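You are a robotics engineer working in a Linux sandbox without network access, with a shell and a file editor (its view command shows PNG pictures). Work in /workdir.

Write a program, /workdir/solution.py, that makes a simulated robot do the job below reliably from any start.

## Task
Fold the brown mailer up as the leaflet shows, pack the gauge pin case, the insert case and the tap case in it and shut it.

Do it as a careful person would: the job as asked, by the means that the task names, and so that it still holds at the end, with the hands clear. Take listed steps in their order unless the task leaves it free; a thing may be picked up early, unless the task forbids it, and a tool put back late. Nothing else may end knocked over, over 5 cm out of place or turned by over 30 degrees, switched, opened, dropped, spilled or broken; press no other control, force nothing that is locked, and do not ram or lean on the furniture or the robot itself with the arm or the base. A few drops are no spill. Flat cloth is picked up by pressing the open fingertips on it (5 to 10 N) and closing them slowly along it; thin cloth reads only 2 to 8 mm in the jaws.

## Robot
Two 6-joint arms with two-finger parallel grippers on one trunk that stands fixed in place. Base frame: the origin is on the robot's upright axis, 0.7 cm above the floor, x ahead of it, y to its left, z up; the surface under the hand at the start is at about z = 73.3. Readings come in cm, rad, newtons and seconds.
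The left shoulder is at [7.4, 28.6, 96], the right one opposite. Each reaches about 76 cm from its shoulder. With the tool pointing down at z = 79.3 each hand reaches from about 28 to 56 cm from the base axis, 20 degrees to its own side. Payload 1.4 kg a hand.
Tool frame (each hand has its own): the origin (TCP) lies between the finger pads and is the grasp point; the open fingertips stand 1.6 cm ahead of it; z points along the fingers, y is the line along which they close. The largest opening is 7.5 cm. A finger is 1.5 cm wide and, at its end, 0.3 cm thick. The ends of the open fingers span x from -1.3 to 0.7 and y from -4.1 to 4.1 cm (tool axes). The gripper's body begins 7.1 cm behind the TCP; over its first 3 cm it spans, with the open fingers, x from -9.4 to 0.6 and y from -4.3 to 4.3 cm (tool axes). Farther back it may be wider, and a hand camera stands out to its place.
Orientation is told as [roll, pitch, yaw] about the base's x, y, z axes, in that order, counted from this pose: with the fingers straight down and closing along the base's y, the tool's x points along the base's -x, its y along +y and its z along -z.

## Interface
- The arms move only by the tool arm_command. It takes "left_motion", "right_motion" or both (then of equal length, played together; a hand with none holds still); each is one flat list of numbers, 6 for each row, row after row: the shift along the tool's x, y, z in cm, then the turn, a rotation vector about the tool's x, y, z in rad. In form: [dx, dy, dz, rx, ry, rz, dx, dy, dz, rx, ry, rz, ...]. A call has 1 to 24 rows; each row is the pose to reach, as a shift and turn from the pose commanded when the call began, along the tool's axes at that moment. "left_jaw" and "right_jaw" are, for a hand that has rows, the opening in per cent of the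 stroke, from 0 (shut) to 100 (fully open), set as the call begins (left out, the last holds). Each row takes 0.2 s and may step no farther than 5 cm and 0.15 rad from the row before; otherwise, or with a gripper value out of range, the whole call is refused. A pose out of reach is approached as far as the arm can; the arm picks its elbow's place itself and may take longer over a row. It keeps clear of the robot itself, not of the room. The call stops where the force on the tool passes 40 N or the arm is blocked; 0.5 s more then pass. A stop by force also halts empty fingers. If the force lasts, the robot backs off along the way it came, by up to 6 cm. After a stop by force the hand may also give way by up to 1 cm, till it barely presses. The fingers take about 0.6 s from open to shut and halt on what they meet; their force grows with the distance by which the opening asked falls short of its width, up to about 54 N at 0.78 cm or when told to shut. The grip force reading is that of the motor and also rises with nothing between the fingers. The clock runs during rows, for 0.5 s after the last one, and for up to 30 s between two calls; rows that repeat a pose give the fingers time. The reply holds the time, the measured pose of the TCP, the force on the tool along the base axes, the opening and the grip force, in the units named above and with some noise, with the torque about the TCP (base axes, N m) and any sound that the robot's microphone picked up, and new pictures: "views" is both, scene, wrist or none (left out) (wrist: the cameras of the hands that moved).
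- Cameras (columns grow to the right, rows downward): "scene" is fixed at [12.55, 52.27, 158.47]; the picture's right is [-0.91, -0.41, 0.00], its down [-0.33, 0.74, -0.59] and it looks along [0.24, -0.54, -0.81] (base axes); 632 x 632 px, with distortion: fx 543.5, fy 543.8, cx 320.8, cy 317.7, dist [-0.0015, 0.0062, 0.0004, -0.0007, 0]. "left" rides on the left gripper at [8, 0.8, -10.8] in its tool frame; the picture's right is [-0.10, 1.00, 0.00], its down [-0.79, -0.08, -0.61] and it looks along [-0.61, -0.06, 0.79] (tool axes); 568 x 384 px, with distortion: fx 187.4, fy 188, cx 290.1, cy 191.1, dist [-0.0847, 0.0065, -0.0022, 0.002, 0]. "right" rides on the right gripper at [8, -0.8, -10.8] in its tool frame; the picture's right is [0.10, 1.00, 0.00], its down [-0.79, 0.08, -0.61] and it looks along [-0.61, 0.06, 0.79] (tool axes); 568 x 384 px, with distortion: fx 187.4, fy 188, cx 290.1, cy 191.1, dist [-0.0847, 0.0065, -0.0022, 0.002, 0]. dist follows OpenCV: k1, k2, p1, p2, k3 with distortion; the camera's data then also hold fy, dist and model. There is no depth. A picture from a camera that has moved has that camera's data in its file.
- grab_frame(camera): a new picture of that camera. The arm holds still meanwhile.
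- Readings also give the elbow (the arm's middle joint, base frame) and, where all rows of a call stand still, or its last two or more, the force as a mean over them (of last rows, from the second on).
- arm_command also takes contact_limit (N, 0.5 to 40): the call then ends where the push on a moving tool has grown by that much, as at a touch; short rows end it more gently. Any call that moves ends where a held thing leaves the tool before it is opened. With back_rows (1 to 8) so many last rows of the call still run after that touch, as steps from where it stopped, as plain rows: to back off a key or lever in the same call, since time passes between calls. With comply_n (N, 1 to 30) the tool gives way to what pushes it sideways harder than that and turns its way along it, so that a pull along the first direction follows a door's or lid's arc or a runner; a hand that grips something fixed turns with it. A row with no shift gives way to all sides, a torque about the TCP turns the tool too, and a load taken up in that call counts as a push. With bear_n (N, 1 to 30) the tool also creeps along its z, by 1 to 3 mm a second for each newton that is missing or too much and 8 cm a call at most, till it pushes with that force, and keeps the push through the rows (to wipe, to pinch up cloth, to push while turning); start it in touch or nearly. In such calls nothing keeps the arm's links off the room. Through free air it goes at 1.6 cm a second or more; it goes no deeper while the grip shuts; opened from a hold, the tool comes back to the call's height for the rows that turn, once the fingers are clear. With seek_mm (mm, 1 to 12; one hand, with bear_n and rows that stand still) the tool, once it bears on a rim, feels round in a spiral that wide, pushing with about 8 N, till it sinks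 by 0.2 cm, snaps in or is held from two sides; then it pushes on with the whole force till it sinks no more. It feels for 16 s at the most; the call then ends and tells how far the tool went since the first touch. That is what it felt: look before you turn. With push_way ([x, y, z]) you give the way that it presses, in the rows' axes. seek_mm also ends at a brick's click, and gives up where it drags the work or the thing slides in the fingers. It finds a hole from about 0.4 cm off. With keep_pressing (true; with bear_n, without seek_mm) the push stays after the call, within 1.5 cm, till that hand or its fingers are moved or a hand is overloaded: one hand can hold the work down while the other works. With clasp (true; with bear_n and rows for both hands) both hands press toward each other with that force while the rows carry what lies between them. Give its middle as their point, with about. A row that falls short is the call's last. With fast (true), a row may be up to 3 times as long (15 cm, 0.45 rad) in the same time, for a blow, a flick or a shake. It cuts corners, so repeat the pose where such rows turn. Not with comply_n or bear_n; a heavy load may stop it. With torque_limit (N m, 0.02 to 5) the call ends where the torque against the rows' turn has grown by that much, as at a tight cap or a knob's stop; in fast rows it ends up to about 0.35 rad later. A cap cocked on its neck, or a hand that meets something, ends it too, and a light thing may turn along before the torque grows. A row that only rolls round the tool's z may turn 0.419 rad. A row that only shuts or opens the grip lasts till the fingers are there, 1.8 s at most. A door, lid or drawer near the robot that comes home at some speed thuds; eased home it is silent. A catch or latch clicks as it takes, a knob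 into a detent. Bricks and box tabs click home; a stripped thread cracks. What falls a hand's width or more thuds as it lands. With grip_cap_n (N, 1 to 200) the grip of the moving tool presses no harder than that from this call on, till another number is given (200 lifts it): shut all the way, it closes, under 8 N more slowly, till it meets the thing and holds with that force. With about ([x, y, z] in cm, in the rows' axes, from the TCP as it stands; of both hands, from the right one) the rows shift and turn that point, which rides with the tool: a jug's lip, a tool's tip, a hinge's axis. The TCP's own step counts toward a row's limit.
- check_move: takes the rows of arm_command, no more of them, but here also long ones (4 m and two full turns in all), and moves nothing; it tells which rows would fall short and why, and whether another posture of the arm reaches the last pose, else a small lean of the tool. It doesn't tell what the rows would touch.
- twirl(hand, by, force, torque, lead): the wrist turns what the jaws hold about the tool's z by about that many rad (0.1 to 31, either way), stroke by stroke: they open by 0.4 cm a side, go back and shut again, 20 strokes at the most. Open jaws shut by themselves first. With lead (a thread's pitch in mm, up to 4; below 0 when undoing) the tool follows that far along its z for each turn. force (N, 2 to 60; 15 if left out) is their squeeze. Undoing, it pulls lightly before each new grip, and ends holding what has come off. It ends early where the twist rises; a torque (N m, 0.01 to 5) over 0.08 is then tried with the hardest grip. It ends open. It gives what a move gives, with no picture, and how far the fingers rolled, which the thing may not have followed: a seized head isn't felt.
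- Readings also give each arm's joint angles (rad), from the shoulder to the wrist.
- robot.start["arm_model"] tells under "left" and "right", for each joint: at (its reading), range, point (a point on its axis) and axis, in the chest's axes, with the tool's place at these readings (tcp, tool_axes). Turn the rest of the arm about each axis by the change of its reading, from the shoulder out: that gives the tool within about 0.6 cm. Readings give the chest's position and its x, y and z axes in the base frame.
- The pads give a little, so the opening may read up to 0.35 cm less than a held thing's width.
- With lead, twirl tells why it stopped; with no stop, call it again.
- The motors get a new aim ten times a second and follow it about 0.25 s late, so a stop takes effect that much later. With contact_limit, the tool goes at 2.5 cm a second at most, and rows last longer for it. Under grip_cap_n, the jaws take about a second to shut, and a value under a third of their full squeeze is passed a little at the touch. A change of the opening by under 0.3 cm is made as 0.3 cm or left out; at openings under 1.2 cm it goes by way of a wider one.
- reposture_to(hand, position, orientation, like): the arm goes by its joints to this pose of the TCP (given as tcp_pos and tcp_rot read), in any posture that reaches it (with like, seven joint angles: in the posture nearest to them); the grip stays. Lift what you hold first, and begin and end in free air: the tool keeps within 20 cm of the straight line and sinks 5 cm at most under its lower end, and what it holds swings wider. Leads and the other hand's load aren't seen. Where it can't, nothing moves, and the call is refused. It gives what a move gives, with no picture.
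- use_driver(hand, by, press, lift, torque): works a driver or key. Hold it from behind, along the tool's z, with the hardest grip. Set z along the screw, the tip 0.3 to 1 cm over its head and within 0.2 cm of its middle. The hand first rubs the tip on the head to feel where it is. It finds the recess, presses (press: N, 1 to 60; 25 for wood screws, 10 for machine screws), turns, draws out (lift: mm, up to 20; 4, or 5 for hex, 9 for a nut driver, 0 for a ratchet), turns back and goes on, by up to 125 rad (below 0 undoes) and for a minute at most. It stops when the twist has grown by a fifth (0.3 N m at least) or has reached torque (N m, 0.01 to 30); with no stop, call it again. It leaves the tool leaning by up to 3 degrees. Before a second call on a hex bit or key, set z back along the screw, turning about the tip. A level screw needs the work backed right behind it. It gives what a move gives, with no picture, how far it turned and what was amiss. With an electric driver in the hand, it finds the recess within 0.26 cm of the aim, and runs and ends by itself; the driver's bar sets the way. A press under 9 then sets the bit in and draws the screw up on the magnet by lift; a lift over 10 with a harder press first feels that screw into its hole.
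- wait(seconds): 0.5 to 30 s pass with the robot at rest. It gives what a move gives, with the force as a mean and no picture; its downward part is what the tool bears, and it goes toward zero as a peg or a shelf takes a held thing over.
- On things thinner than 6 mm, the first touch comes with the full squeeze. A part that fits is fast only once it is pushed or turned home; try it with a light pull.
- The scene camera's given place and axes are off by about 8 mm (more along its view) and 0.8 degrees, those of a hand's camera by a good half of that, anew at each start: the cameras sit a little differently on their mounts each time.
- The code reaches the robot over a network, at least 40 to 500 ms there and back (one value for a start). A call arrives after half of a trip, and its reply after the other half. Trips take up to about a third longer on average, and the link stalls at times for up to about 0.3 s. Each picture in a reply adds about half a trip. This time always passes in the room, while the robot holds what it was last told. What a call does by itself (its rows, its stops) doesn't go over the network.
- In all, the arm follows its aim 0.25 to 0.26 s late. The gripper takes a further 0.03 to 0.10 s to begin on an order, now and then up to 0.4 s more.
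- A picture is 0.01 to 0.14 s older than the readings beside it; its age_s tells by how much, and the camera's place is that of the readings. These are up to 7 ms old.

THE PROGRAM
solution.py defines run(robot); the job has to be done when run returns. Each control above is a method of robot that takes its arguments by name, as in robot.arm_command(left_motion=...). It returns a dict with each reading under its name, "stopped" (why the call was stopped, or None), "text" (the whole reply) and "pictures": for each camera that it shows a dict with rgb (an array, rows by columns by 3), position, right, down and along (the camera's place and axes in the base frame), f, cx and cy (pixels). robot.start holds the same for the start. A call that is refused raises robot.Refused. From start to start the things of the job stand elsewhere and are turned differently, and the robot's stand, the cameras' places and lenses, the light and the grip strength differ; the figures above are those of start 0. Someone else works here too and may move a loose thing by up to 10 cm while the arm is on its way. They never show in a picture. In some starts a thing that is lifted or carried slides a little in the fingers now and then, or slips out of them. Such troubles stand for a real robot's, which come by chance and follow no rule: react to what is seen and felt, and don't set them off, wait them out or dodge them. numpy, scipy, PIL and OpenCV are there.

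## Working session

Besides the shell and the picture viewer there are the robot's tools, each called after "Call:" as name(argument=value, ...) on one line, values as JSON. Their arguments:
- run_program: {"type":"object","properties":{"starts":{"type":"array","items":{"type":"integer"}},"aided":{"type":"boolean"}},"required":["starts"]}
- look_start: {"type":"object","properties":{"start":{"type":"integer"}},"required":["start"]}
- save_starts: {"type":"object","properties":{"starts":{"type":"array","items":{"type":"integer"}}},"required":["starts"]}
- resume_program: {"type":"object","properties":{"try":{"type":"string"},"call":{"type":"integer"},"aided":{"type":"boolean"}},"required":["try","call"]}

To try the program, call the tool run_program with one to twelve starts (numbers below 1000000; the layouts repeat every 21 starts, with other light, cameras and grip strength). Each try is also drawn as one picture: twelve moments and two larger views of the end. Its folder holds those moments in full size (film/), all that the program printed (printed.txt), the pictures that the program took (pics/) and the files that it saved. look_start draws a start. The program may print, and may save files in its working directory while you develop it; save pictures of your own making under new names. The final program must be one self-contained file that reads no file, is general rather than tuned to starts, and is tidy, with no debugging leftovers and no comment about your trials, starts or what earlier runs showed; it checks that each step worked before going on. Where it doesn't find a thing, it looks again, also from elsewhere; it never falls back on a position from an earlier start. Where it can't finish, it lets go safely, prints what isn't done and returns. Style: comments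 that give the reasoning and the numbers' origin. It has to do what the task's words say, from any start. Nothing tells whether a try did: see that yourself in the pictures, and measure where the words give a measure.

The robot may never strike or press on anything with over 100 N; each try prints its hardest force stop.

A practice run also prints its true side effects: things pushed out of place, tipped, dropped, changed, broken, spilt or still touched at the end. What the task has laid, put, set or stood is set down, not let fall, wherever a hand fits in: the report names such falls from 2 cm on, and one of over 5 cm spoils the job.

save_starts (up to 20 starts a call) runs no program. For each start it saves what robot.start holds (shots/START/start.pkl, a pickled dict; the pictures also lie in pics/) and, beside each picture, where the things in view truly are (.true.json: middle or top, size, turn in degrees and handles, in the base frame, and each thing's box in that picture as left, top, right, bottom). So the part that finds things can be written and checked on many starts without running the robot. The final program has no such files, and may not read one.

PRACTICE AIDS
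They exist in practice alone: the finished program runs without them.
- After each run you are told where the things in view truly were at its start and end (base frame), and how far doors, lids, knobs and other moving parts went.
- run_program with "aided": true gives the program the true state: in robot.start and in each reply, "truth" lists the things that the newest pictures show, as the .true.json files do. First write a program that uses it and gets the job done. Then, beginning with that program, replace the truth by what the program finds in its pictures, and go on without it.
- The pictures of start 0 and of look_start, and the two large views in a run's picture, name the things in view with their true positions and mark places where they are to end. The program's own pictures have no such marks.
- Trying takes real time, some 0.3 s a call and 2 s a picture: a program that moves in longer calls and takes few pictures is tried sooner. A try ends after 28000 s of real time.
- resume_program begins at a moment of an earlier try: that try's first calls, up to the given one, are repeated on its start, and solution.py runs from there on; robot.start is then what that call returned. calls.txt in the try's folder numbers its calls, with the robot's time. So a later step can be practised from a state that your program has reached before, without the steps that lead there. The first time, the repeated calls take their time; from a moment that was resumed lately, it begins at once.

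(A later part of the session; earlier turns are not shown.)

```bash
cd /workdir; wc -l src/*.py dev/*.py
```

```text
   280 src/a_base.py
   408 src/b_vision.py
   270 src/c_motion.py
   180 src/d_survey.py
   317 src/e_plan.py
   170 src/f_walls.py
   138 src/g_sides.py
    20 dev/aid.py
    20 dev/cal1.py
    28 dev/cal2.py
    24 dev/cal3.py
    21 dev/common.py
    13 dev/cs.py
    44 dev/dry.py
    26 dev/e1.py
    26 dev/e2.py
    20 dev/e3.py
    27 dev/e4.py
    19 dev/e5.py
    25 dev/e6.py
    13 dev/e7.py
    29 dev/e8.py
    24 dev/env.py
    23 dev/fmap.py
    20 dev/geo.py
    10 dev/guard.py
    58 dev/harness.py
    28 dev/kin.py
    20 dev/lay.py
    54 dev/lib0.py
    20 dev/logs.py
    13 dev/m1.py
     7 dev/mk.py
    14 dev/mont.py
    33 dev/outline.py
    13 dev/pics.py
    47 dev/pnp.py
    19 dev/rm.py
    13 dev/scan.py
    33 dev/sysid.py
     4 dev/t.py
    27 dev/top.py
    16 dev/top2.py
    19 dev/top3.py
    35 dev/vis0.py
    14 dev/x1.py
    17 dev/x2.py
    14 dev/x3.py
    21 dev/x4.py
     7 dev/x5.py
    24 dev/x6.py
    18 dev/x7.py
     6 dev/x8.py
     2 dev/x9.py
     9 dev/zoom.py
  2800 total
```

```bash
cd /workdir; cat src/a_base.py src/b_vision.py
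```

```text
"""Folds a flat mailer, packs three cases in it and shuts it.

Lengths are in cm, forces in N, joint angles in rad and crease angles in degrees.
"""
import itertools
from collections import namedtuple
from functools import partial

import cv2
import numpy as np
from scipy.spatial.transform import Rotation

UP = np.array([0.0, 0.0, 1.0])
SIDE = {"left": 1, "right": -1}
OTHER = {"left": "right", "right": "left"}


class Trouble(Exception):
    """A step cannot be done as things stand."""


# ------------------------------------------------------------------ geometry

def vec(*parts):
    return np.array(parts, float)


def unit(v):
    v = np.asarray(v, float)
    return v / (np.linalg.norm(v, axis=-1, keepdims=True) + 1e-12)


def norm(v):
    return np.linalg.norm(v, axis=-1)


def dot(a, b):
    return (a * b).sum(-1)


def sind(a):
    return np.sin(np.radians(a))


def cosd(a):
    return np.cos(np.radians(a))


def wrap(a):
    return (a + np.pi) % (2 * np.pi) - np.pi


def turn(rotvec):
    return Rotation.from_rotvec(rotvec).as_matrix()


def turn_of(matrix):
    return Rotation.from_matrix(matrix).as_rotvec()


def axes(z, x):
    """Axes with the given z, and x as near to the given one as may be."""
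    z = unit(z)
    x = unit(np.asarray(x, float) - z * np.dot(x, z))
    return np.c_[x, np.cross(z, x), z]


# ------------------------------------------------------------------ the arms

# A hand's pose is that of the point midway between the fingertips, TIP ahead of the TCP.
# push and twist are the force and the torque that it is to put on the work there.
Pose = namedtuple("Pose", "p R push twist", defaults=(np.zeros(3), np.zeros(3)))
TIP = 1.6
STROKE = 7.5

# Link lengths and joint ranges, as robot.start["arm_model"] gives them.
SHOULDER = vec(6, 30, 96)
UPPER_ARM, FOREARM, WRIST_LINK, ELBOW_ZERO = 26.4, 25.225, 7.4, 1.811
WRIST = vec(-4.4, 0, -16.63 - TIP)
Q_LOW = vec(-2.58, -1.535, 0.035, -1.535, 0.035, -2.059)
Q_HIGH = vec(3.01, 2.059, 3.054, 1.535, 3.106, 2.059)

Chain = namedtuple("Chain", "p R points axes")


def chain(side, q):
    """The tip's pose, and a point on and the direction of each joint axis; q is (..., 6)."""
    s = SIDE[side]
    q1, q2, q3, q4, q5, q6 = np.moveaxis(np.asarray(q, float), -1, 0)[..., None]
    out = np.cos(q1) * vec(1, 0, 0) - s * np.sin(q1) * vec(0, 1, 0)
    across = np.cos(q1) * vec(0, 1, 0) + s * np.sin(q1) * vec(1, 0, 0)

    def rising(a):
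        return np.cos(a) * out + np.sin(a) * UP

    root = SHOULDER * [1, s, 1] + 0 * out
    shoulder = root + 2 * out
    elbow = shoulder + UPPER_ARM * rising(np.pi / 2 - q2)
    knuckle = elbow + FOREARM * rising(ELBOW_ZERO - q2 - q3)
    pitch = np.pi / 2 - q2 - q3 - q4
    wrist = knuckle + WRIST_LINK * rising(pitch)
    pivot = rising(pitch + np.pi / 2)
    z = np.sin(q5) * rising(pitch) - s * np.cos(q5) * across
    level = np.sin(q5) * across + s * np.cos(q5) * rising(pitch)
    x = -np.cos(q6) * pivot - s * np.sin(q6) * level
    y = np.cos(q6) * level - s * np.sin(q6) * pivot
    R = np.stack([x, y, z], -1)
    return Chain(wrist - R @ WRIST, R, np.stack([root, shoulder, elbow, knuckle, wrist, wrist], -2),
                 np.stack([-s * UP + 0 * out, across, across, across, s * pivot, -s * z], -2))


def joints_for(side, p, R):
    """Joint angles for tip poses, and how far (rad) they stay inside the arm's limits."""
    s = SIDE[side]
    x, y, z = np.moveaxis(R, -1, 0)
    wrist = p + R @ WRIST - SHOULDER * [1, s, 1]
    out = unit(wrist * [1, 1, 0])
    pitch = np.arctan2(dot(z, out), -z[..., 2]) - np.pi / 2
    pivot = -np.sin(pitch)[..., None] * out + np.cos(pitch)[..., None] * UP
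    far = dot(wrist, out) - 2 - WRIST_LINK * np.cos(pitch)
    high = wrist[..., 2] - WRIST_LINK * np.sin(pitch)
    span = np.hypot(far, high)
    bend = np.arccos(np.clip((span ** 2 - UPPER_ARM ** 2 - FOREARM ** 2) / (2 * UPPER_ARM * FOREARM), -1, 1))
    rise = np.arctan2(high, far) + np.arctan2(FOREARM * np.sin(bend), UPPER_ARM + FOREARM * np.cos(bend))
    q2 = np.pi / 2 - rise
    q3 = ELBOW_ZERO - np.pi / 2 + bend
    q = np.stack([-s * np.arctan2(out[..., 1], out[..., 0]), q2, q3, np.pi / 2 - pitch - q2 - q3,
                  np.arccos(np.clip(s * np.cross(z, out)[..., 2], -1, 1)),
                  np.arctan2(-s * dot(y, pivot), -dot(x, pivot))], -1)
    return q, np.minimum(np.minimum(q - Q_LOW, Q_HIGH - q).min(-1), (UPPER_ARM + FOREARM - span) / 10)


def jacobian(side, q):
    """The tip's shift (cm) and turn for one rad of each joint, 6 x 6."""
    c = chain(side, q)
    return np.r_[np.cross(c.axes, c.p - c.points).T, c.axes.T]


def beads(a, b, count, radius):
    """A row of spheres (x, y, z, r) from a to b."""
    centres = np.linspace(a, b, count, axis=-2)
    return np.concatenate([centres, np.full(centres.shape[:-1] + (1,), radius)], -1)


# Spheres that fill the hand, in the tip's axes, sized from the robot's description and its
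# pictures. A finger is a flat triangle: straight on the camera's side, with a heel opposite.
FINGER = np.vstack([beads((0.4, 0.15, -0.15), (-0.4, 0.15, -0.15), 2, 0.15),
                    beads((0.35, 0.25, -1.3), (-1.5, 0.25, -1.3), 3, 0.25),
                    beads((0.25, 0.35, -2.6), (-2.7, 0.35, -2.6), 3, 0.35),
                    beads((0, 0.65, -4.3), (-4.4, 0.65, -4.3), 4, 0.65),
                    beads((-0.5, 1.1, -7), (-8.3, 1.1, -7), 5, 1.2)])
PALM = np.vstack([beads((-0.5, y, -9.6), (-8.3, y, -9.6), 4, 1.5) for y in (-3.2, 0, 3.2)]
                 + [beads((-4.4, 0, -12.5), (-4.4, 0, -19), 3, 3.3), [(-8.3, 0, -12, 1.6)],
                    beads((0, 0, -13.9), (6, 0, -13.5), 4, 1.0), [(8.7, 0, -13.3, 2.2)]])
TIP_BEADS = 2 * np.count_nonzero(FINGER[:, 2] > -2)
FINGER_BEADS = 2 * len(FINGER)
HAND_BEADS = FINGER_BEADS + len(PALM)


def arm_beads(side, q, opening):
    """Spheres that fill the fingers from the tips on, the rest of the hand and the arm, in that order."""
    c = chain(side, q)
    finger = FINGER + [0, opening / 2, 0, 0]
    local = np.vstack([np.hstack([finger, finger * [1, -1, 1, 1]]).reshape(-1, 4), PALM])
    centres = local[:, :3] @ np.swapaxes(c.R, -1, -2) + c.p[..., None, :]
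    hand = np.concatenate([centres, 0 * centres[..., :1] + local[:, 3:]], -1)
    _, shoulder, elbow, knuckle, wrist, _ = np.moveaxis(c.points, -2, 0)
    motor = SIDE[side] * c.axes[..., 4, :]
    along = unit(knuckle - elbow)
    crank = elbow + 5.8 * np.cross(along, c.axes[..., 1, :]) + 1.4 * along
    return np.concatenate([hand, beads(wrist + 3.5 * motor, wrist + 7 * motor, 2, 3.5),
                           beads(knuckle, knuckle, 1, 4.4), beads(knuckle, crank, 7, 3.5),
                           beads(crank, elbow, 2, 5.2), beads(elbow, (elbow + shoulder) / 2, 4, 3.5)], -2)


# ------------------------------------------------------------------ the mailer

HALF_CARD = 0.15
HALF_DEPTH = 5.4   # from the floor's middle to the front and back creases
HALF_WIDTH = 9.8   # to the side creases
HEIGHT = 5.8

Panel = namedtuple("Panel", "parent outward crease outline")


def blank_panels():
    """The flat blank, measured in its pictures.

    The origin is the floor's middle, y points to the lid, and left is -x. A panel hangs on its
    parent by a crease that lies `crease` from the origin, square to `outward`.
    """
    def mirror(outline):
        return [(-x, y) for x, y in reversed(outline)]

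    def flip(outline):
        return [(x, -y) for x, y in reversed(outline)]

    def whole(half):
        return half + mirror(half)

    ear = [(9.5, 5.68), (14.2, 5.68), (14.5, 6.0), (14.5, 9.5), (12.0, 10.85), (9.5, 11.08)]
    inner = [(21.98, 1.7), (22.25, 1.8), (22.25, 3.8), (21.98, 3.9), (21.98, 4.82), (16.3, 5.15)]
    wing = [(8.7, 11.5), (10.4, 12.1), (11.7, 13.2), (12.9, 14.8), (13.6, 16.3), (13.6, 19.3), (8.7, 21.1)]
    rows = {
        "floor": (None, (0, 1), 0, whole([(9.8, -5.4), (9.8, 5.4)])),
        "front wall": ("floor", (0, -1), 5.4,
                       whole([(0.55, -10.25), (0.95, -10.65), (1.1, -11.2), (9.5, -11.2), (9.5, -5.4)])),
        "back wall": ("floor", (0, 1), 5.4, whole([(9.5, 5.4), (9.5, 11.2)])),
        "lid": ("back wall", (0, 1), 11.2, whole([(8.7, 11.2), (8.7, 21.7)])),
        "tuck flap": ("lid", (0, 1), 21.7,
                      whole([(8.35, 21.7), (8.15, 25.0), (7.8, 25.95), (7.2, 26.55), (6.3, 26.9)])),
    }
    for side, s, place in (("right", 1, list), ("left", -1, mirror)):
        rows[side + " front ear"] = ("front wall", (s, 0), 9.5, place(flip(ear)))
        rows[side + " back ear"] = ("back wall", (s, 0), 9.5, place(ear))
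        rows[side + " outer wall"] = ("floor", (s, 0), 9.8,
                                      place([(9.8, -5.55), (15.6, -5.55), (15.6, 5.55), (9.8, 5.55)]))
        rows[side + " wall top"] = (side + " outer wall", (s, 0), 15.6,
                                    place([(15.6, -5.2), (16.3, -5.2), (16.3, 5.2), (15.6, 5.2)]))
        rows[side + " inner wall"] = (side + " wall top", (s, 0), 16.3, place(flip(inner) + inner))
        rows[side + " lid wing"] = ("lid", (s, 0), 8.7, place(wing))
    return {name: Panel(parent, vec(*outward, 0), crease, np.c_[outline, np.zeros(len(outline))])
            for name, (parent, outward, crease, outline) in rows.items()}


PANELS = blank_panels()
NAMES = list(PANELS)
CREASES = NAMES[1:]
# Maps of the blank at 1 mm a cell, with its origin at cell 300: each panel, and the distance to it.
PANEL_MASKS = np.array([cv2.fillPoly(np.zeros((600, 600), np.uint8), [np.int32(panel.outline[:, :2] * 10 + 300.5)], 1)
                        for panel in PANELS.values()]) > 0
PANEL_AWAY = np.array([cv2.distanceTransform(np.uint8(~mask), cv2.DIST_L2, 5) / 10 for mask in PANEL_MASKS])


class Mailer:
    """The floor's place p and axes R, and the angle of each crease."""

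    def __init__(self, p, R, angles=None):
        self.p, self.R = p, R
        self.angles = {**dict.fromkeys(CREASES, 0.0), **(angles or {})}
        self.place = vec(p[0], p[1], np.arctan2(R[1, 0] - R[0, 1], R[0, 0] + R[1, 1]))
        self.frames = {"floor": (p, R)}
        for name in CREASES:
            parent, outward, crease, _ = PANELS[name]
            origin, M = self.frames[parent]
            bend = cv2.Rodrigues(np.radians(self.angles[name]) * vec(outward[1], -outward[0], 0))[0]
            self.frames[name] = (origin + M @ (outward - bend @ outward) * crease, M @ bend)
        self.origins = np.array([self.frames[name][0] for name in NAMES])
        self.axes = np.array([self.frames[name][1] for name in NAMES])

    def bent(self, angles):
        return Mailer(self.p, self.R, {**self.angles, **angles})

    def put(self, place):
        return Mailer(vec(place[0], place[1], self.p[2]), turn(place[2] * UP), self.angles)

    def tilted(self, degrees, about, lift=0.0):
        """Turned by a rotation vector about a point, both in the floor's axes, and then lifted."""
        R = self.R @ turn(np.radians(degrees))
        return Mailer(self.point(about) - R @ vec(*about) + lift * UP, R, self.angles)

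    def point(self, local, panel="floor"):
        origin, M = self.frames[panel]
        return origin + np.asarray(local, float) @ M.T

    def spread(self, points, panels):
        """Where points of the blank are, each on the panel with the given number."""
        return self.origins[panels] + np.einsum("nij,nj->ni", self.axes[panels], points)

    def pose(self, tip, z, x, push=(0, 0, 0), twist=(0, 0, 0), panel="floor"):
        """A hand's pose, given in the axes of one panel."""
        M = self.frames[panel][1]
        return Pose(self.point(tip, panel), M @ axes(z, x), M @ vec(*push), M @ vec(*twist))

    def distance(self, points):
        """From each point to each panel."""
        local = np.einsum("...nj,njk->...nk", points[..., None, :] - self.origins, self.axes)
        x, y = np.moveaxis(np.clip(local[..., :2] * 10 + 300.5, 0, 599).astype(int), -1, 0)
        aside = PANEL_AWAY[np.arange(len(NAMES)), y, x] + np.maximum(abs(local[..., :2]).max(-1) - 30, 0)
        return np.hypot(aside, local[..., 2]) - HALF_CARD


# ------------------------------------------------------------------ pictures

GRID = 4   # every fourth pixel is enough to compare areas


def sample(image, uv):
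    """The image at the pixels uv (..., 2); zero beyond its border."""
    flat = np.clip(uv, -9, 3000).astype(np.float32).reshape(-1, 2)
    count = len(flat)
    rows = np.resize(flat, (count // 1024 + 1, 1024, 2))
    values = cv2.remap(image, rows, None, cv2.INTER_LINEAR)
    return values.reshape((-1,) + image.shape[2:])[:count].reshape(uv.shape[:-1] + image.shape[2:])


class View:
    """One picture, its camera, and how much each pixel looks like card."""

    def __init__(self, name, picture, grey=None):
        self.name, self.rgb = name, picture["rgb"]
        self.p = np.array(picture["position"], float)
        self.R = axes(picture["along"], picture["right"])
        self.f = vec(picture["f"], picture.get("fy", picture["f"]))
        self.centre = vec(picture["cx"], picture["cy"])
        self.dist = np.array(picture.get("dist", np.zeros(5)), float)
        logs = np.log(cv2.GaussianBlur(self.rgb.astype(np.float32), (0, 0), 0.8) + 8)
        self.light = logs.mean(-1)
        tint = logs[..., :2] - logs[..., 1:]
        self.grey = self.commonest_tint(tint) if grey is None else grey
        self.red, self.yellow = np.moveaxis(tint - self.grey, -1, 0)
        # Against the grey bench, card has 0.2 to 0.7 more log(red / blue), whatever the light.
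        self.card = np.clip((self.red + self.yellow) / 0.33, 0, 1) * (self.red > -0.15)
        rows, columns = self.light.shape
        self.pixels = np.stack(np.meshgrid(np.arange(0, columns, GRID), np.arange(0, rows, GRID)), -1)

    def commonest_tint(self, tint):
        """The camera's colour cast: the bench is the commonest bright, nearly grey thing."""
        pale = tint[(self.light > 4.7) & (norm(tint) < 0.16)]
        if len(pale) < 500:
            return np.zeros(2, np.float32)
        grey = np.median(pale, 0)
        for _ in range(3):
            grey = np.median(pale[norm(pale - grey) <= np.median(norm(pale - grey))], 0)
        return grey

    def project(self, points):
        local = (points - self.p) @ self.R
        x, y = np.moveaxis(local[..., :2] / np.maximum(local[..., 2:], 0.05), -1, 0)
        k1, k2, p1, p2, _ = self.dist
        r2 = np.minimum(x * x + y * y, 9)
        gain = 1 + k1 * r2 + k2 * r2 * r2 + np.clip(2 * p1 * y + 2 * p2 * x, -0.1, 0.1)
        return np.stack([x * gain + p2 * r2, y * gain + p1 * r2], -1) * self.f + self.centre

    def rays(self, uv):
        flat = ((uv - self.centre) / self.f).reshape(-1, 1, 2)
        xy = cv2.undistortPointsIter(flat, np.eye(3), self.dist, None, None, (cv2.TERM_CRITERIA_COUNT, 12, 0))
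        return unit(np.c_[xy[:, 0], np.ones(len(xy))] @ self.R.T).reshape(uv.shape[:-1] + (3,))

    def on_level(self, rays, z):
        """Where rays meet the level z; very far off if they don't."""
< truncated lines 342-415 >
...-1), (face * across).sum(-1))
    far = norm(point - view.p)
    depth = card_hits(mailer, view.p, np.r_[sight, unit(point + 0.55 * across - view.p)])[0]
    point = point + HALF_CARD * np.sign(corner)[:, None] * face
    uv = view.project(point)
    tangent = view.project(point + 0.05 * along) - uv
    normal = unit(tangent[:, ::-1] * [1, -1])
    normal *= np.sign(((view.project(point + 0.05 * across) - uv) * normal).sum(-1, keepdims=True))
    seen = (depth[:len(far)] > far - 0.25) & (sample(view.clear, uv / GRID) > 0.99) & (sight @ view.R[:, 2] > 0.4)
    return Edges(*(part[seen] for part in (point, uv, normal, across, panel, np.isinf(depth[len(far):]))))


def edge_strength(view, edges, reach):
    """How much like the expected edge the picture looks, pixel by pixel across each edge."""
    steps = np.arange(-reach - 1, reach + 2)
    line = edges.uv[:, None] + steps[:, None] * edges.normal[:, None]
    aside = 2.0 * edges.normal[:, None, ::-1] * [1, -1]
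    uv = np.stack([line - aside, line, line + aside])
    card, light = sample(view.card, uv).mean(0), sample(view.light, uv).mean(0)
    clear = sample(view.clear, uv / GRID).min(0) > 0.99
    colour = (card[:, :-2] - card[:, 2:]) / 0.3 * edges.silhouette[:, None]
    shade = abs(light[:, :-2] - light[:, 2:]) / 0.2
    # Where the colour changes it alone counts: flutes and shadows make false steps in the shade.
    strength = np.where(colour.max(1, keepdims=True, initial=0) > 0.7, colour, shade)
    return strength * (clear[:, :-2] & clear[:, 2:])


def fingertip_pixel(view, pose, opening, sign):
    """Where one fingertip's corner shows: the best match of a dark wedge near its nominal place."""
    wedge = vec((0.55, 0.03, 0), (0.55, 0.2, 0), (0.6, 0.65, -2.4), (-2.8, 0, -2.4), (-0.7, 0, -0.15))
    uv = view.project(pose.p + ((wedge + [0, opening / 2, 0]) * [1, sign, 1]) @ pose.R.T)
    zoom, half, reach = 4, 8, 18
    template = np.ones((2 * half * zoom + 1,) * 2, np.float32)
    cv2.fillConvexPoly(template, cv2.convexHull(np.int32(np.round((uv - uv[0] + half) * zoom))), 0)
    ticks = np.arange(-(half + reach) * zoom, (half + reach) * zoom + 1) / zoom
    patch = sample(np.exp(view.light), uv[0] + np.stack(np.meshgrid(ticks, ticks), -1))
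    match = cv2.matchTemplate(patch, cv2.GaussianBlur(template, (0, 0), zoom), cv2.TM_CCOEFF_NORMED)
    _, score, _, at = cv2.minMaxLoc(match)
    return uv[0] + np.array(at) / zoom - reach, score


# ------------------------------------------------------------------ keeping track

class Bench:
    """The work top: its height, its near edge (x = edge + slope * y), and its free depth."""

    def __init__(self):
        self.z, self.edge, self.slope, self.depth = 74.0, 15.0, 0.0, 65.0

    def inward(self, points):
        return points[..., 0] - self.edge - self.slope * points[..., 1]

    def holds(self, points):
        return (self.inward(points) > 1) & (self.inward(points) < self.depth) & (abs(points[..., 1]) < 65)


def spans(**sizes):
    ends = np.cumsum(list(sizes.values()))
    return {name: np.arange(end - size, end) for (name, size), end in zip(sizes.items(), ends)}


class Tracker:
    """A Kalman filter over all that the pictures can tell.

    It holds each arm's joint offsets (a steady part, and one that drifts with the posture), how
    each camera sits, the bench's height, and the mailer's pose and crease angles.
    """

    AT = spans(left_offset=6, left_drift=6, left_mount=6, right_offset=6, right_drift=6, right_mount=6,
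               scene=6, bench=1, place=3, lift=3, creases=len(CREASES))
    DRIFT = np.radians(vec(0.12, 0.15, 0.15, 0.25, 0.25, 0.3))

    def __init__(self, start, poses):
        self.bench = Bench()
        self.grey, self.given, self.posture = {}, {}, {}
        for name, picture in start["pictures"].items():
            view = View(name, picture)
            p, R = poses[name][:2] if name in SIDE else (np.zeros(3), np.eye(3))
            self.given[name] = ((view.p - p) @ R, R.T @ view.R)
        # The spreads are those that the robot's description names.
        arm = np.r_[np.radians([0.7, 0.7, 0.7, 1.8, 1.8, 1.8]), self.DRIFT, [0.5] * 3, [0.007] * 3]
        spread = np.r_[arm, arm, [1.0] * 3, [0.014] * 3, 1.0, np.full(6 + len(CREASES), 0.002)]
        self.x = np.zeros(len(spread))
        self.x[self.AT["bench"]] = self.bench.z
        self.P = np.diag(spread ** 2)
        self.refresh()

    def part(self, name):
        return self.x[self.AT[name]]

    def offset(self, side):
        """True joint angles minus their readings."""
        return self.part(side + "_offset") + self.part(side + "_drift")

    def refresh(self):
        (x, y, yaw), (lift, roll, pitch) = self.part("place"), self.part("lift")
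        self.bench.z = self.part("bench")[0]
        self.mailer = Mailer(vec(x, y, self.bench.z + HALF_CARD + lift), turn([roll, pitch, 0]) @ turn(yaw * UP),
                             dict(zip(CREASES, np.degrees(self.part("creases")))))

    def reset(self, index, value, spread):
        self.x[index] = value
        self.P[index, :] = self.P[:, index] = 0
        self.P[index, index] = np.square(spread)
        self.refresh()

    def crease_index(self, name):
        return self.AT["creases"][CREASES.index(name)]

    def assume(self, angles, spread=3.0):
        for name, angle in angles.items():
            self.reset(self.crease_index(name), np.radians(angle), np.radians(spread))

    def expect(self, mailer, spread):
        """Sets the floor's pose. Off the bench, its height and tilt are uncertain too."""
        lift = np.r_[mailer.p[2] - self.bench.z - HALF_CARD, turn_of(mailer.R @ turn(-mailer.place[2] * UP))[:2]]
        aloft = norm(lift * [1, 20, 20]) > 0.8
        self.reset(self.AT["place"], mailer.place, spread * vec(1, 1, 0.08))
        self.reset(self.AT["lift"], lift * aloft, vec(0.8, 0.06, 0.06) * aloft + 0.002)

    def moved_to(self, side, q):
        """The drift is forgotten over about a radian of joint travel."""
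        keep = np.exp(-norm(q - self.posture.get(side, q)))
        at = self.AT[side + "_drift"]
        self.posture[side] = q
        self.x[at] *= keep
        self.P[at, :] *= keep
        self.P[:, at] *= keep
        self.P[at, at] += (1 - keep ** 2) * self.DRIFT ** 2

    def aim(self, view):
        """Puts a view's camera where it is believed to be. Returns the state's entries that move
        it, and for each the twist (turn, shift of the origin) that it gives the camera."""
        p, R = self.given[view.name]
        if view.name in SIDE:
            arm = chain(view.name, view.q + self.offset(view.name))
            error, pivot, M = self.part(view.name + "_mount"), arm.p, arm.R
            view.p = pivot + M @ turn(error[3:]) @ (p + error[:3])
        else:
            error, M = self.part("scene"), np.eye(3)
            view.p = pivot = p + error[:3]
        view.R = M @ turn(error[3:]) @ R
        twists = np.r_[np.c_[np.zeros((3, 3)), M.T], np.c_[M.T, np.cross(pivot, M.T)]]
        if view.name not in SIDE:
            return self.AT["scene"], twists
        joints = np.c_[arm.axes, np.cross(arm.points, arm.axes)]
        return np.concatenate([self.AT[view.name + k] for k in ("_offset", "_drift", "_mount")]), \
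            np.r_[joints, joints, twists]

    def view(self, name, picture, spheres):
        view = View(name, picture, self.grey.get(name))
        view.q = self.posture.get(name)
        self.aim(view)
        view.mask_out(spheres, self.bench)
        return view

    def find_fingertips(self, view, opening):
        """The open fingertips, a known way apart, show where the camera sits on its hand."""
        self.aim(view)
        arm = chain(view.name, view.q + self.offset(view.name))
        found, scores = zip(*(fingertip_pixel(view, arm, opening, sign) for sign in (1, -1)))
        if min(scores) < 0.8:
            return None
        corners = arm.p + vec((0.55, opening / 2 + 0.07, 0), (0.55, -opening / 2 - 0.07, 0)) @ arm.R.T
        off_ray = [np.eye(3) - np.outer(ray, ray) for ray in view.rays(np.array(found))]
        camera = np.linalg.solve(sum(off_ray), sum(M @ corner for M, corner in zip(off_ray, corners)))
        return self.part(view.name + "_mount")[:3] + (camera - view.p) @ arm.R

    def search_place(self, views, shift, swing, panels=EVERY_PANEL):
        """Slides and turns the mailer by up to so much, till its panels show as card in all views."""
        mailer, rng = self.mailer, np.random.default_rng(0)
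        points = mailer.spread(FACE_POINT, FACE_PANEL)[panels[FACE_PANEL]] - mailer.p
        span = vec(shift, shift, swing)
        tries = np.r_[np.zeros((1, 3)), rng.uniform(-1, 1, (int(200 + 40 * shift ** 2 * swing), 3)) * span]
        for scatter in (1.2, 0.6, 0.3, 0):
            moved = points @ turn(tries[:, 2:] * UP).transpose(0, 2, 1) + mailer.p + (tries * [1, 1, 0])[:, None]
            votes = np.hstack([sample(view.vote, view.project(moved) / GRID) for view in views])
            # Bench where card should be speaks clearly; card may be any panel, so it counts less.
            score = np.minimum(votes, 0.25 * votes).sum(-1) - np.square(tries / span).sum(-1)
            best = tries[np.argsort(-score)[:12]]
            tries = np.r_[best, np.repeat(best, 25, 0) + rng.normal(0, scatter, (300, 3)) * [1, 1, 0.08]]
        self.x[self.AT["place"]] += best[0]
        self.refresh()

    def likeliest(self, views, shapes, moving):
        """Of shapes that differ in the moving panels, the one that agrees best with the pictures."""
        scores = np.zeros(len(shapes))
        corners = np.concatenate([shape.point(PANELS[name].outline, name)
                                  for shape in shapes[::4] + shapes[-1:] for name in np.array(NAMES)[moving]])
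        for view in views:
            rays, vote = view.rays(view.pixels).reshape(-1, 3), view.vote.ravel()
            middle = unit(unit(corners - view.p).mean(0))
            near = (vote != 0) & (rays @ middle > (unit(corners - view.p) @ middle).min() - 0.005)
            rays, vote, light = rays[near], vote[near], view.light[::GRID, ::GRID].ravel()[near]
            behind, steady = card_hits(self.mailer, view.p, rays, ~moving)
            pixel = norm(corners - view.p).mean() / view.f[0]
            for k, shape in enumerate(shapes):
                # Each panel should show as card, and in one shade; its edges should show as edges.
                depth, panel = card_hits(shape, view.p, rays, moving)
                panel = np.where(depth < behind, panel, steady)
                area = vote[panel >= 0].sum()
                for index in np.unique(panel[(panel >= 0) & (vote > 0.5)]):
                    shades = light[(panel == index) & (vote > 0.5)]
                    area -= 0.8 * np.minimum(abs(shades - np.median(shades)) / 0.25, 1).sum()
                edges = visible_edges(shape, view, moving)
                distinct = np.unique(np.int32(edges.uv * pixel / 0.5) @ [1, 9999], return_index=True)[1]
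                strength = edge_strength(view, edges, int(np.clip(0.15 / pixel, 2, 4))).max(1, initial=0)[distinct]
                scores[k] += area * (GRID * pixel) ** 2 + 0.6 * (np.minimum(strength, 1) - 0.5).sum()
        self.scores = scores
        return shapes[np.argmax(scores)]

    def scan_crease(self, views, creases, low, high):
        """Sets creases, all to the one angle that suits the pictures best."""
        shapes = [self.mailer.bent(dict.fromkeys(creases, angle)) for angle in np.arange(low, high + 1, 3.0)]
        best = self.likeliest(views, shapes, CARRIED[creases[0]])
        self.assume({name: best.angles[name] for name in creases}, 4.0)

    def fit(self, views, reaches=(0.8, 0.5, 0.3, 0.25)):
        """Pulls the whole state to the edges found within so many cm of the expected ones.
        Returns the share of the outline that was found."""
        prior, known = self.x.copy(), np.linalg.inv(self.P)
        for reach in reaches:
            H, g = known.copy(), known @ (prior - self.x)
            matched, expected = 0, 1
            for view in views:
                index, twists = self.aim(view)
                edges = visible_edges(self.mailer, view)
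                if len(edges.uv) < 5:
                    continue
                miss, found = self.edge_misses(view, edges, reach)
                # Each edge point's motion across its line of sight, for each entry of the state.
                lever = np.c_[np.cross(edges.point, edges.across), edges.across]
                J = np.zeros((len(miss), len(self.x)))
                J[:, index] = -lever @ twists.T
                self.fill_mailer_columns(J, edges)
                # Neighbouring points err alike, so each counts as a ninth of a measurement.
                error = np.hypot(0.05, 0.5 * norm(edges.point - view.p) / view.f[0]) * np.where(edges.silhouette, 1, 2)
                weight = found / (1 + (miss / np.maximum(reach / 3, error)) ** 2) / (3 * error) ** 2
                H += J.T @ (J * weight[:, None])
                g += J.T @ (weight * miss)
                matched += (found & edges.silhouette & (abs(miss) < 0.2)).sum()
                expected += edges.silhouette.sum()
            self.x += np.linalg.solve(H, g)
            self.refresh()
        self.P = np.linalg.inv(H)
        for view in views:
            self.aim(view)
        return matched / expected

    @staticmethod
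    def edge_misses(view, edges, reach):
        """How far (cm) across each expected edge the best real one lies, and whether there is one."""
        scale = ((view.project(edges.point + 0.05 * edges.across) - edges.uv) * edges.normal).sum(-1) / 0.05
        limit = np.clip(reach * scale, 2.5, 30)
        steps = np.arange(-int(limit.max()) - 1, int(limit.max()) + 2)
        strength = edge_strength(view, edges, steps[-1])
        at = np.argmax(strength * np.maximum(1 - 0.5 * (steps / limit[:, None]) ** 2, 0) * (abs(steps) <= limit[:, None]), 1)
        rows, at = np.arange(len(at)), np.clip(at, 1, len(steps) - 2)
        before, peak, after = (strength[rows, at + k] for k in (-1, 0, 1))
        fraction = np.clip((after - before) / np.maximum(4 * peak - 2 * before - 2 * after, 1e-3), -1, 1)
        return (steps[at] + fraction) / scale, peak > 0.5

    def fill_mailer_columns(self, J, edges):
        mailer = self.mailer
        moment = np.cross(edges.point - mailer.p, edges.across)
        J[:, self.AT["bench"]] = edges.across[:, 2:]
        J[:, self.AT["place"]] = np.c_[edges.across[:, :2], moment[:, 2]]
        J[:, self.AT["lift"]] = np.c_[edges.across[:, 2], moment[:, :2]]
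        for name in CREASES:
            panel = PANELS[name]
            axis = mailer.frames[name][1] @ vec(panel.outward[1], -panel.outward[0], 0)
            on = CARRIED[name][edges.panel]
            arm = edges.point[on] - mailer.point(panel.outward * panel.crease, name)
            J[on, self.crease_index(name)] = np.cross(arm, edges.across[on]) @ axis
```

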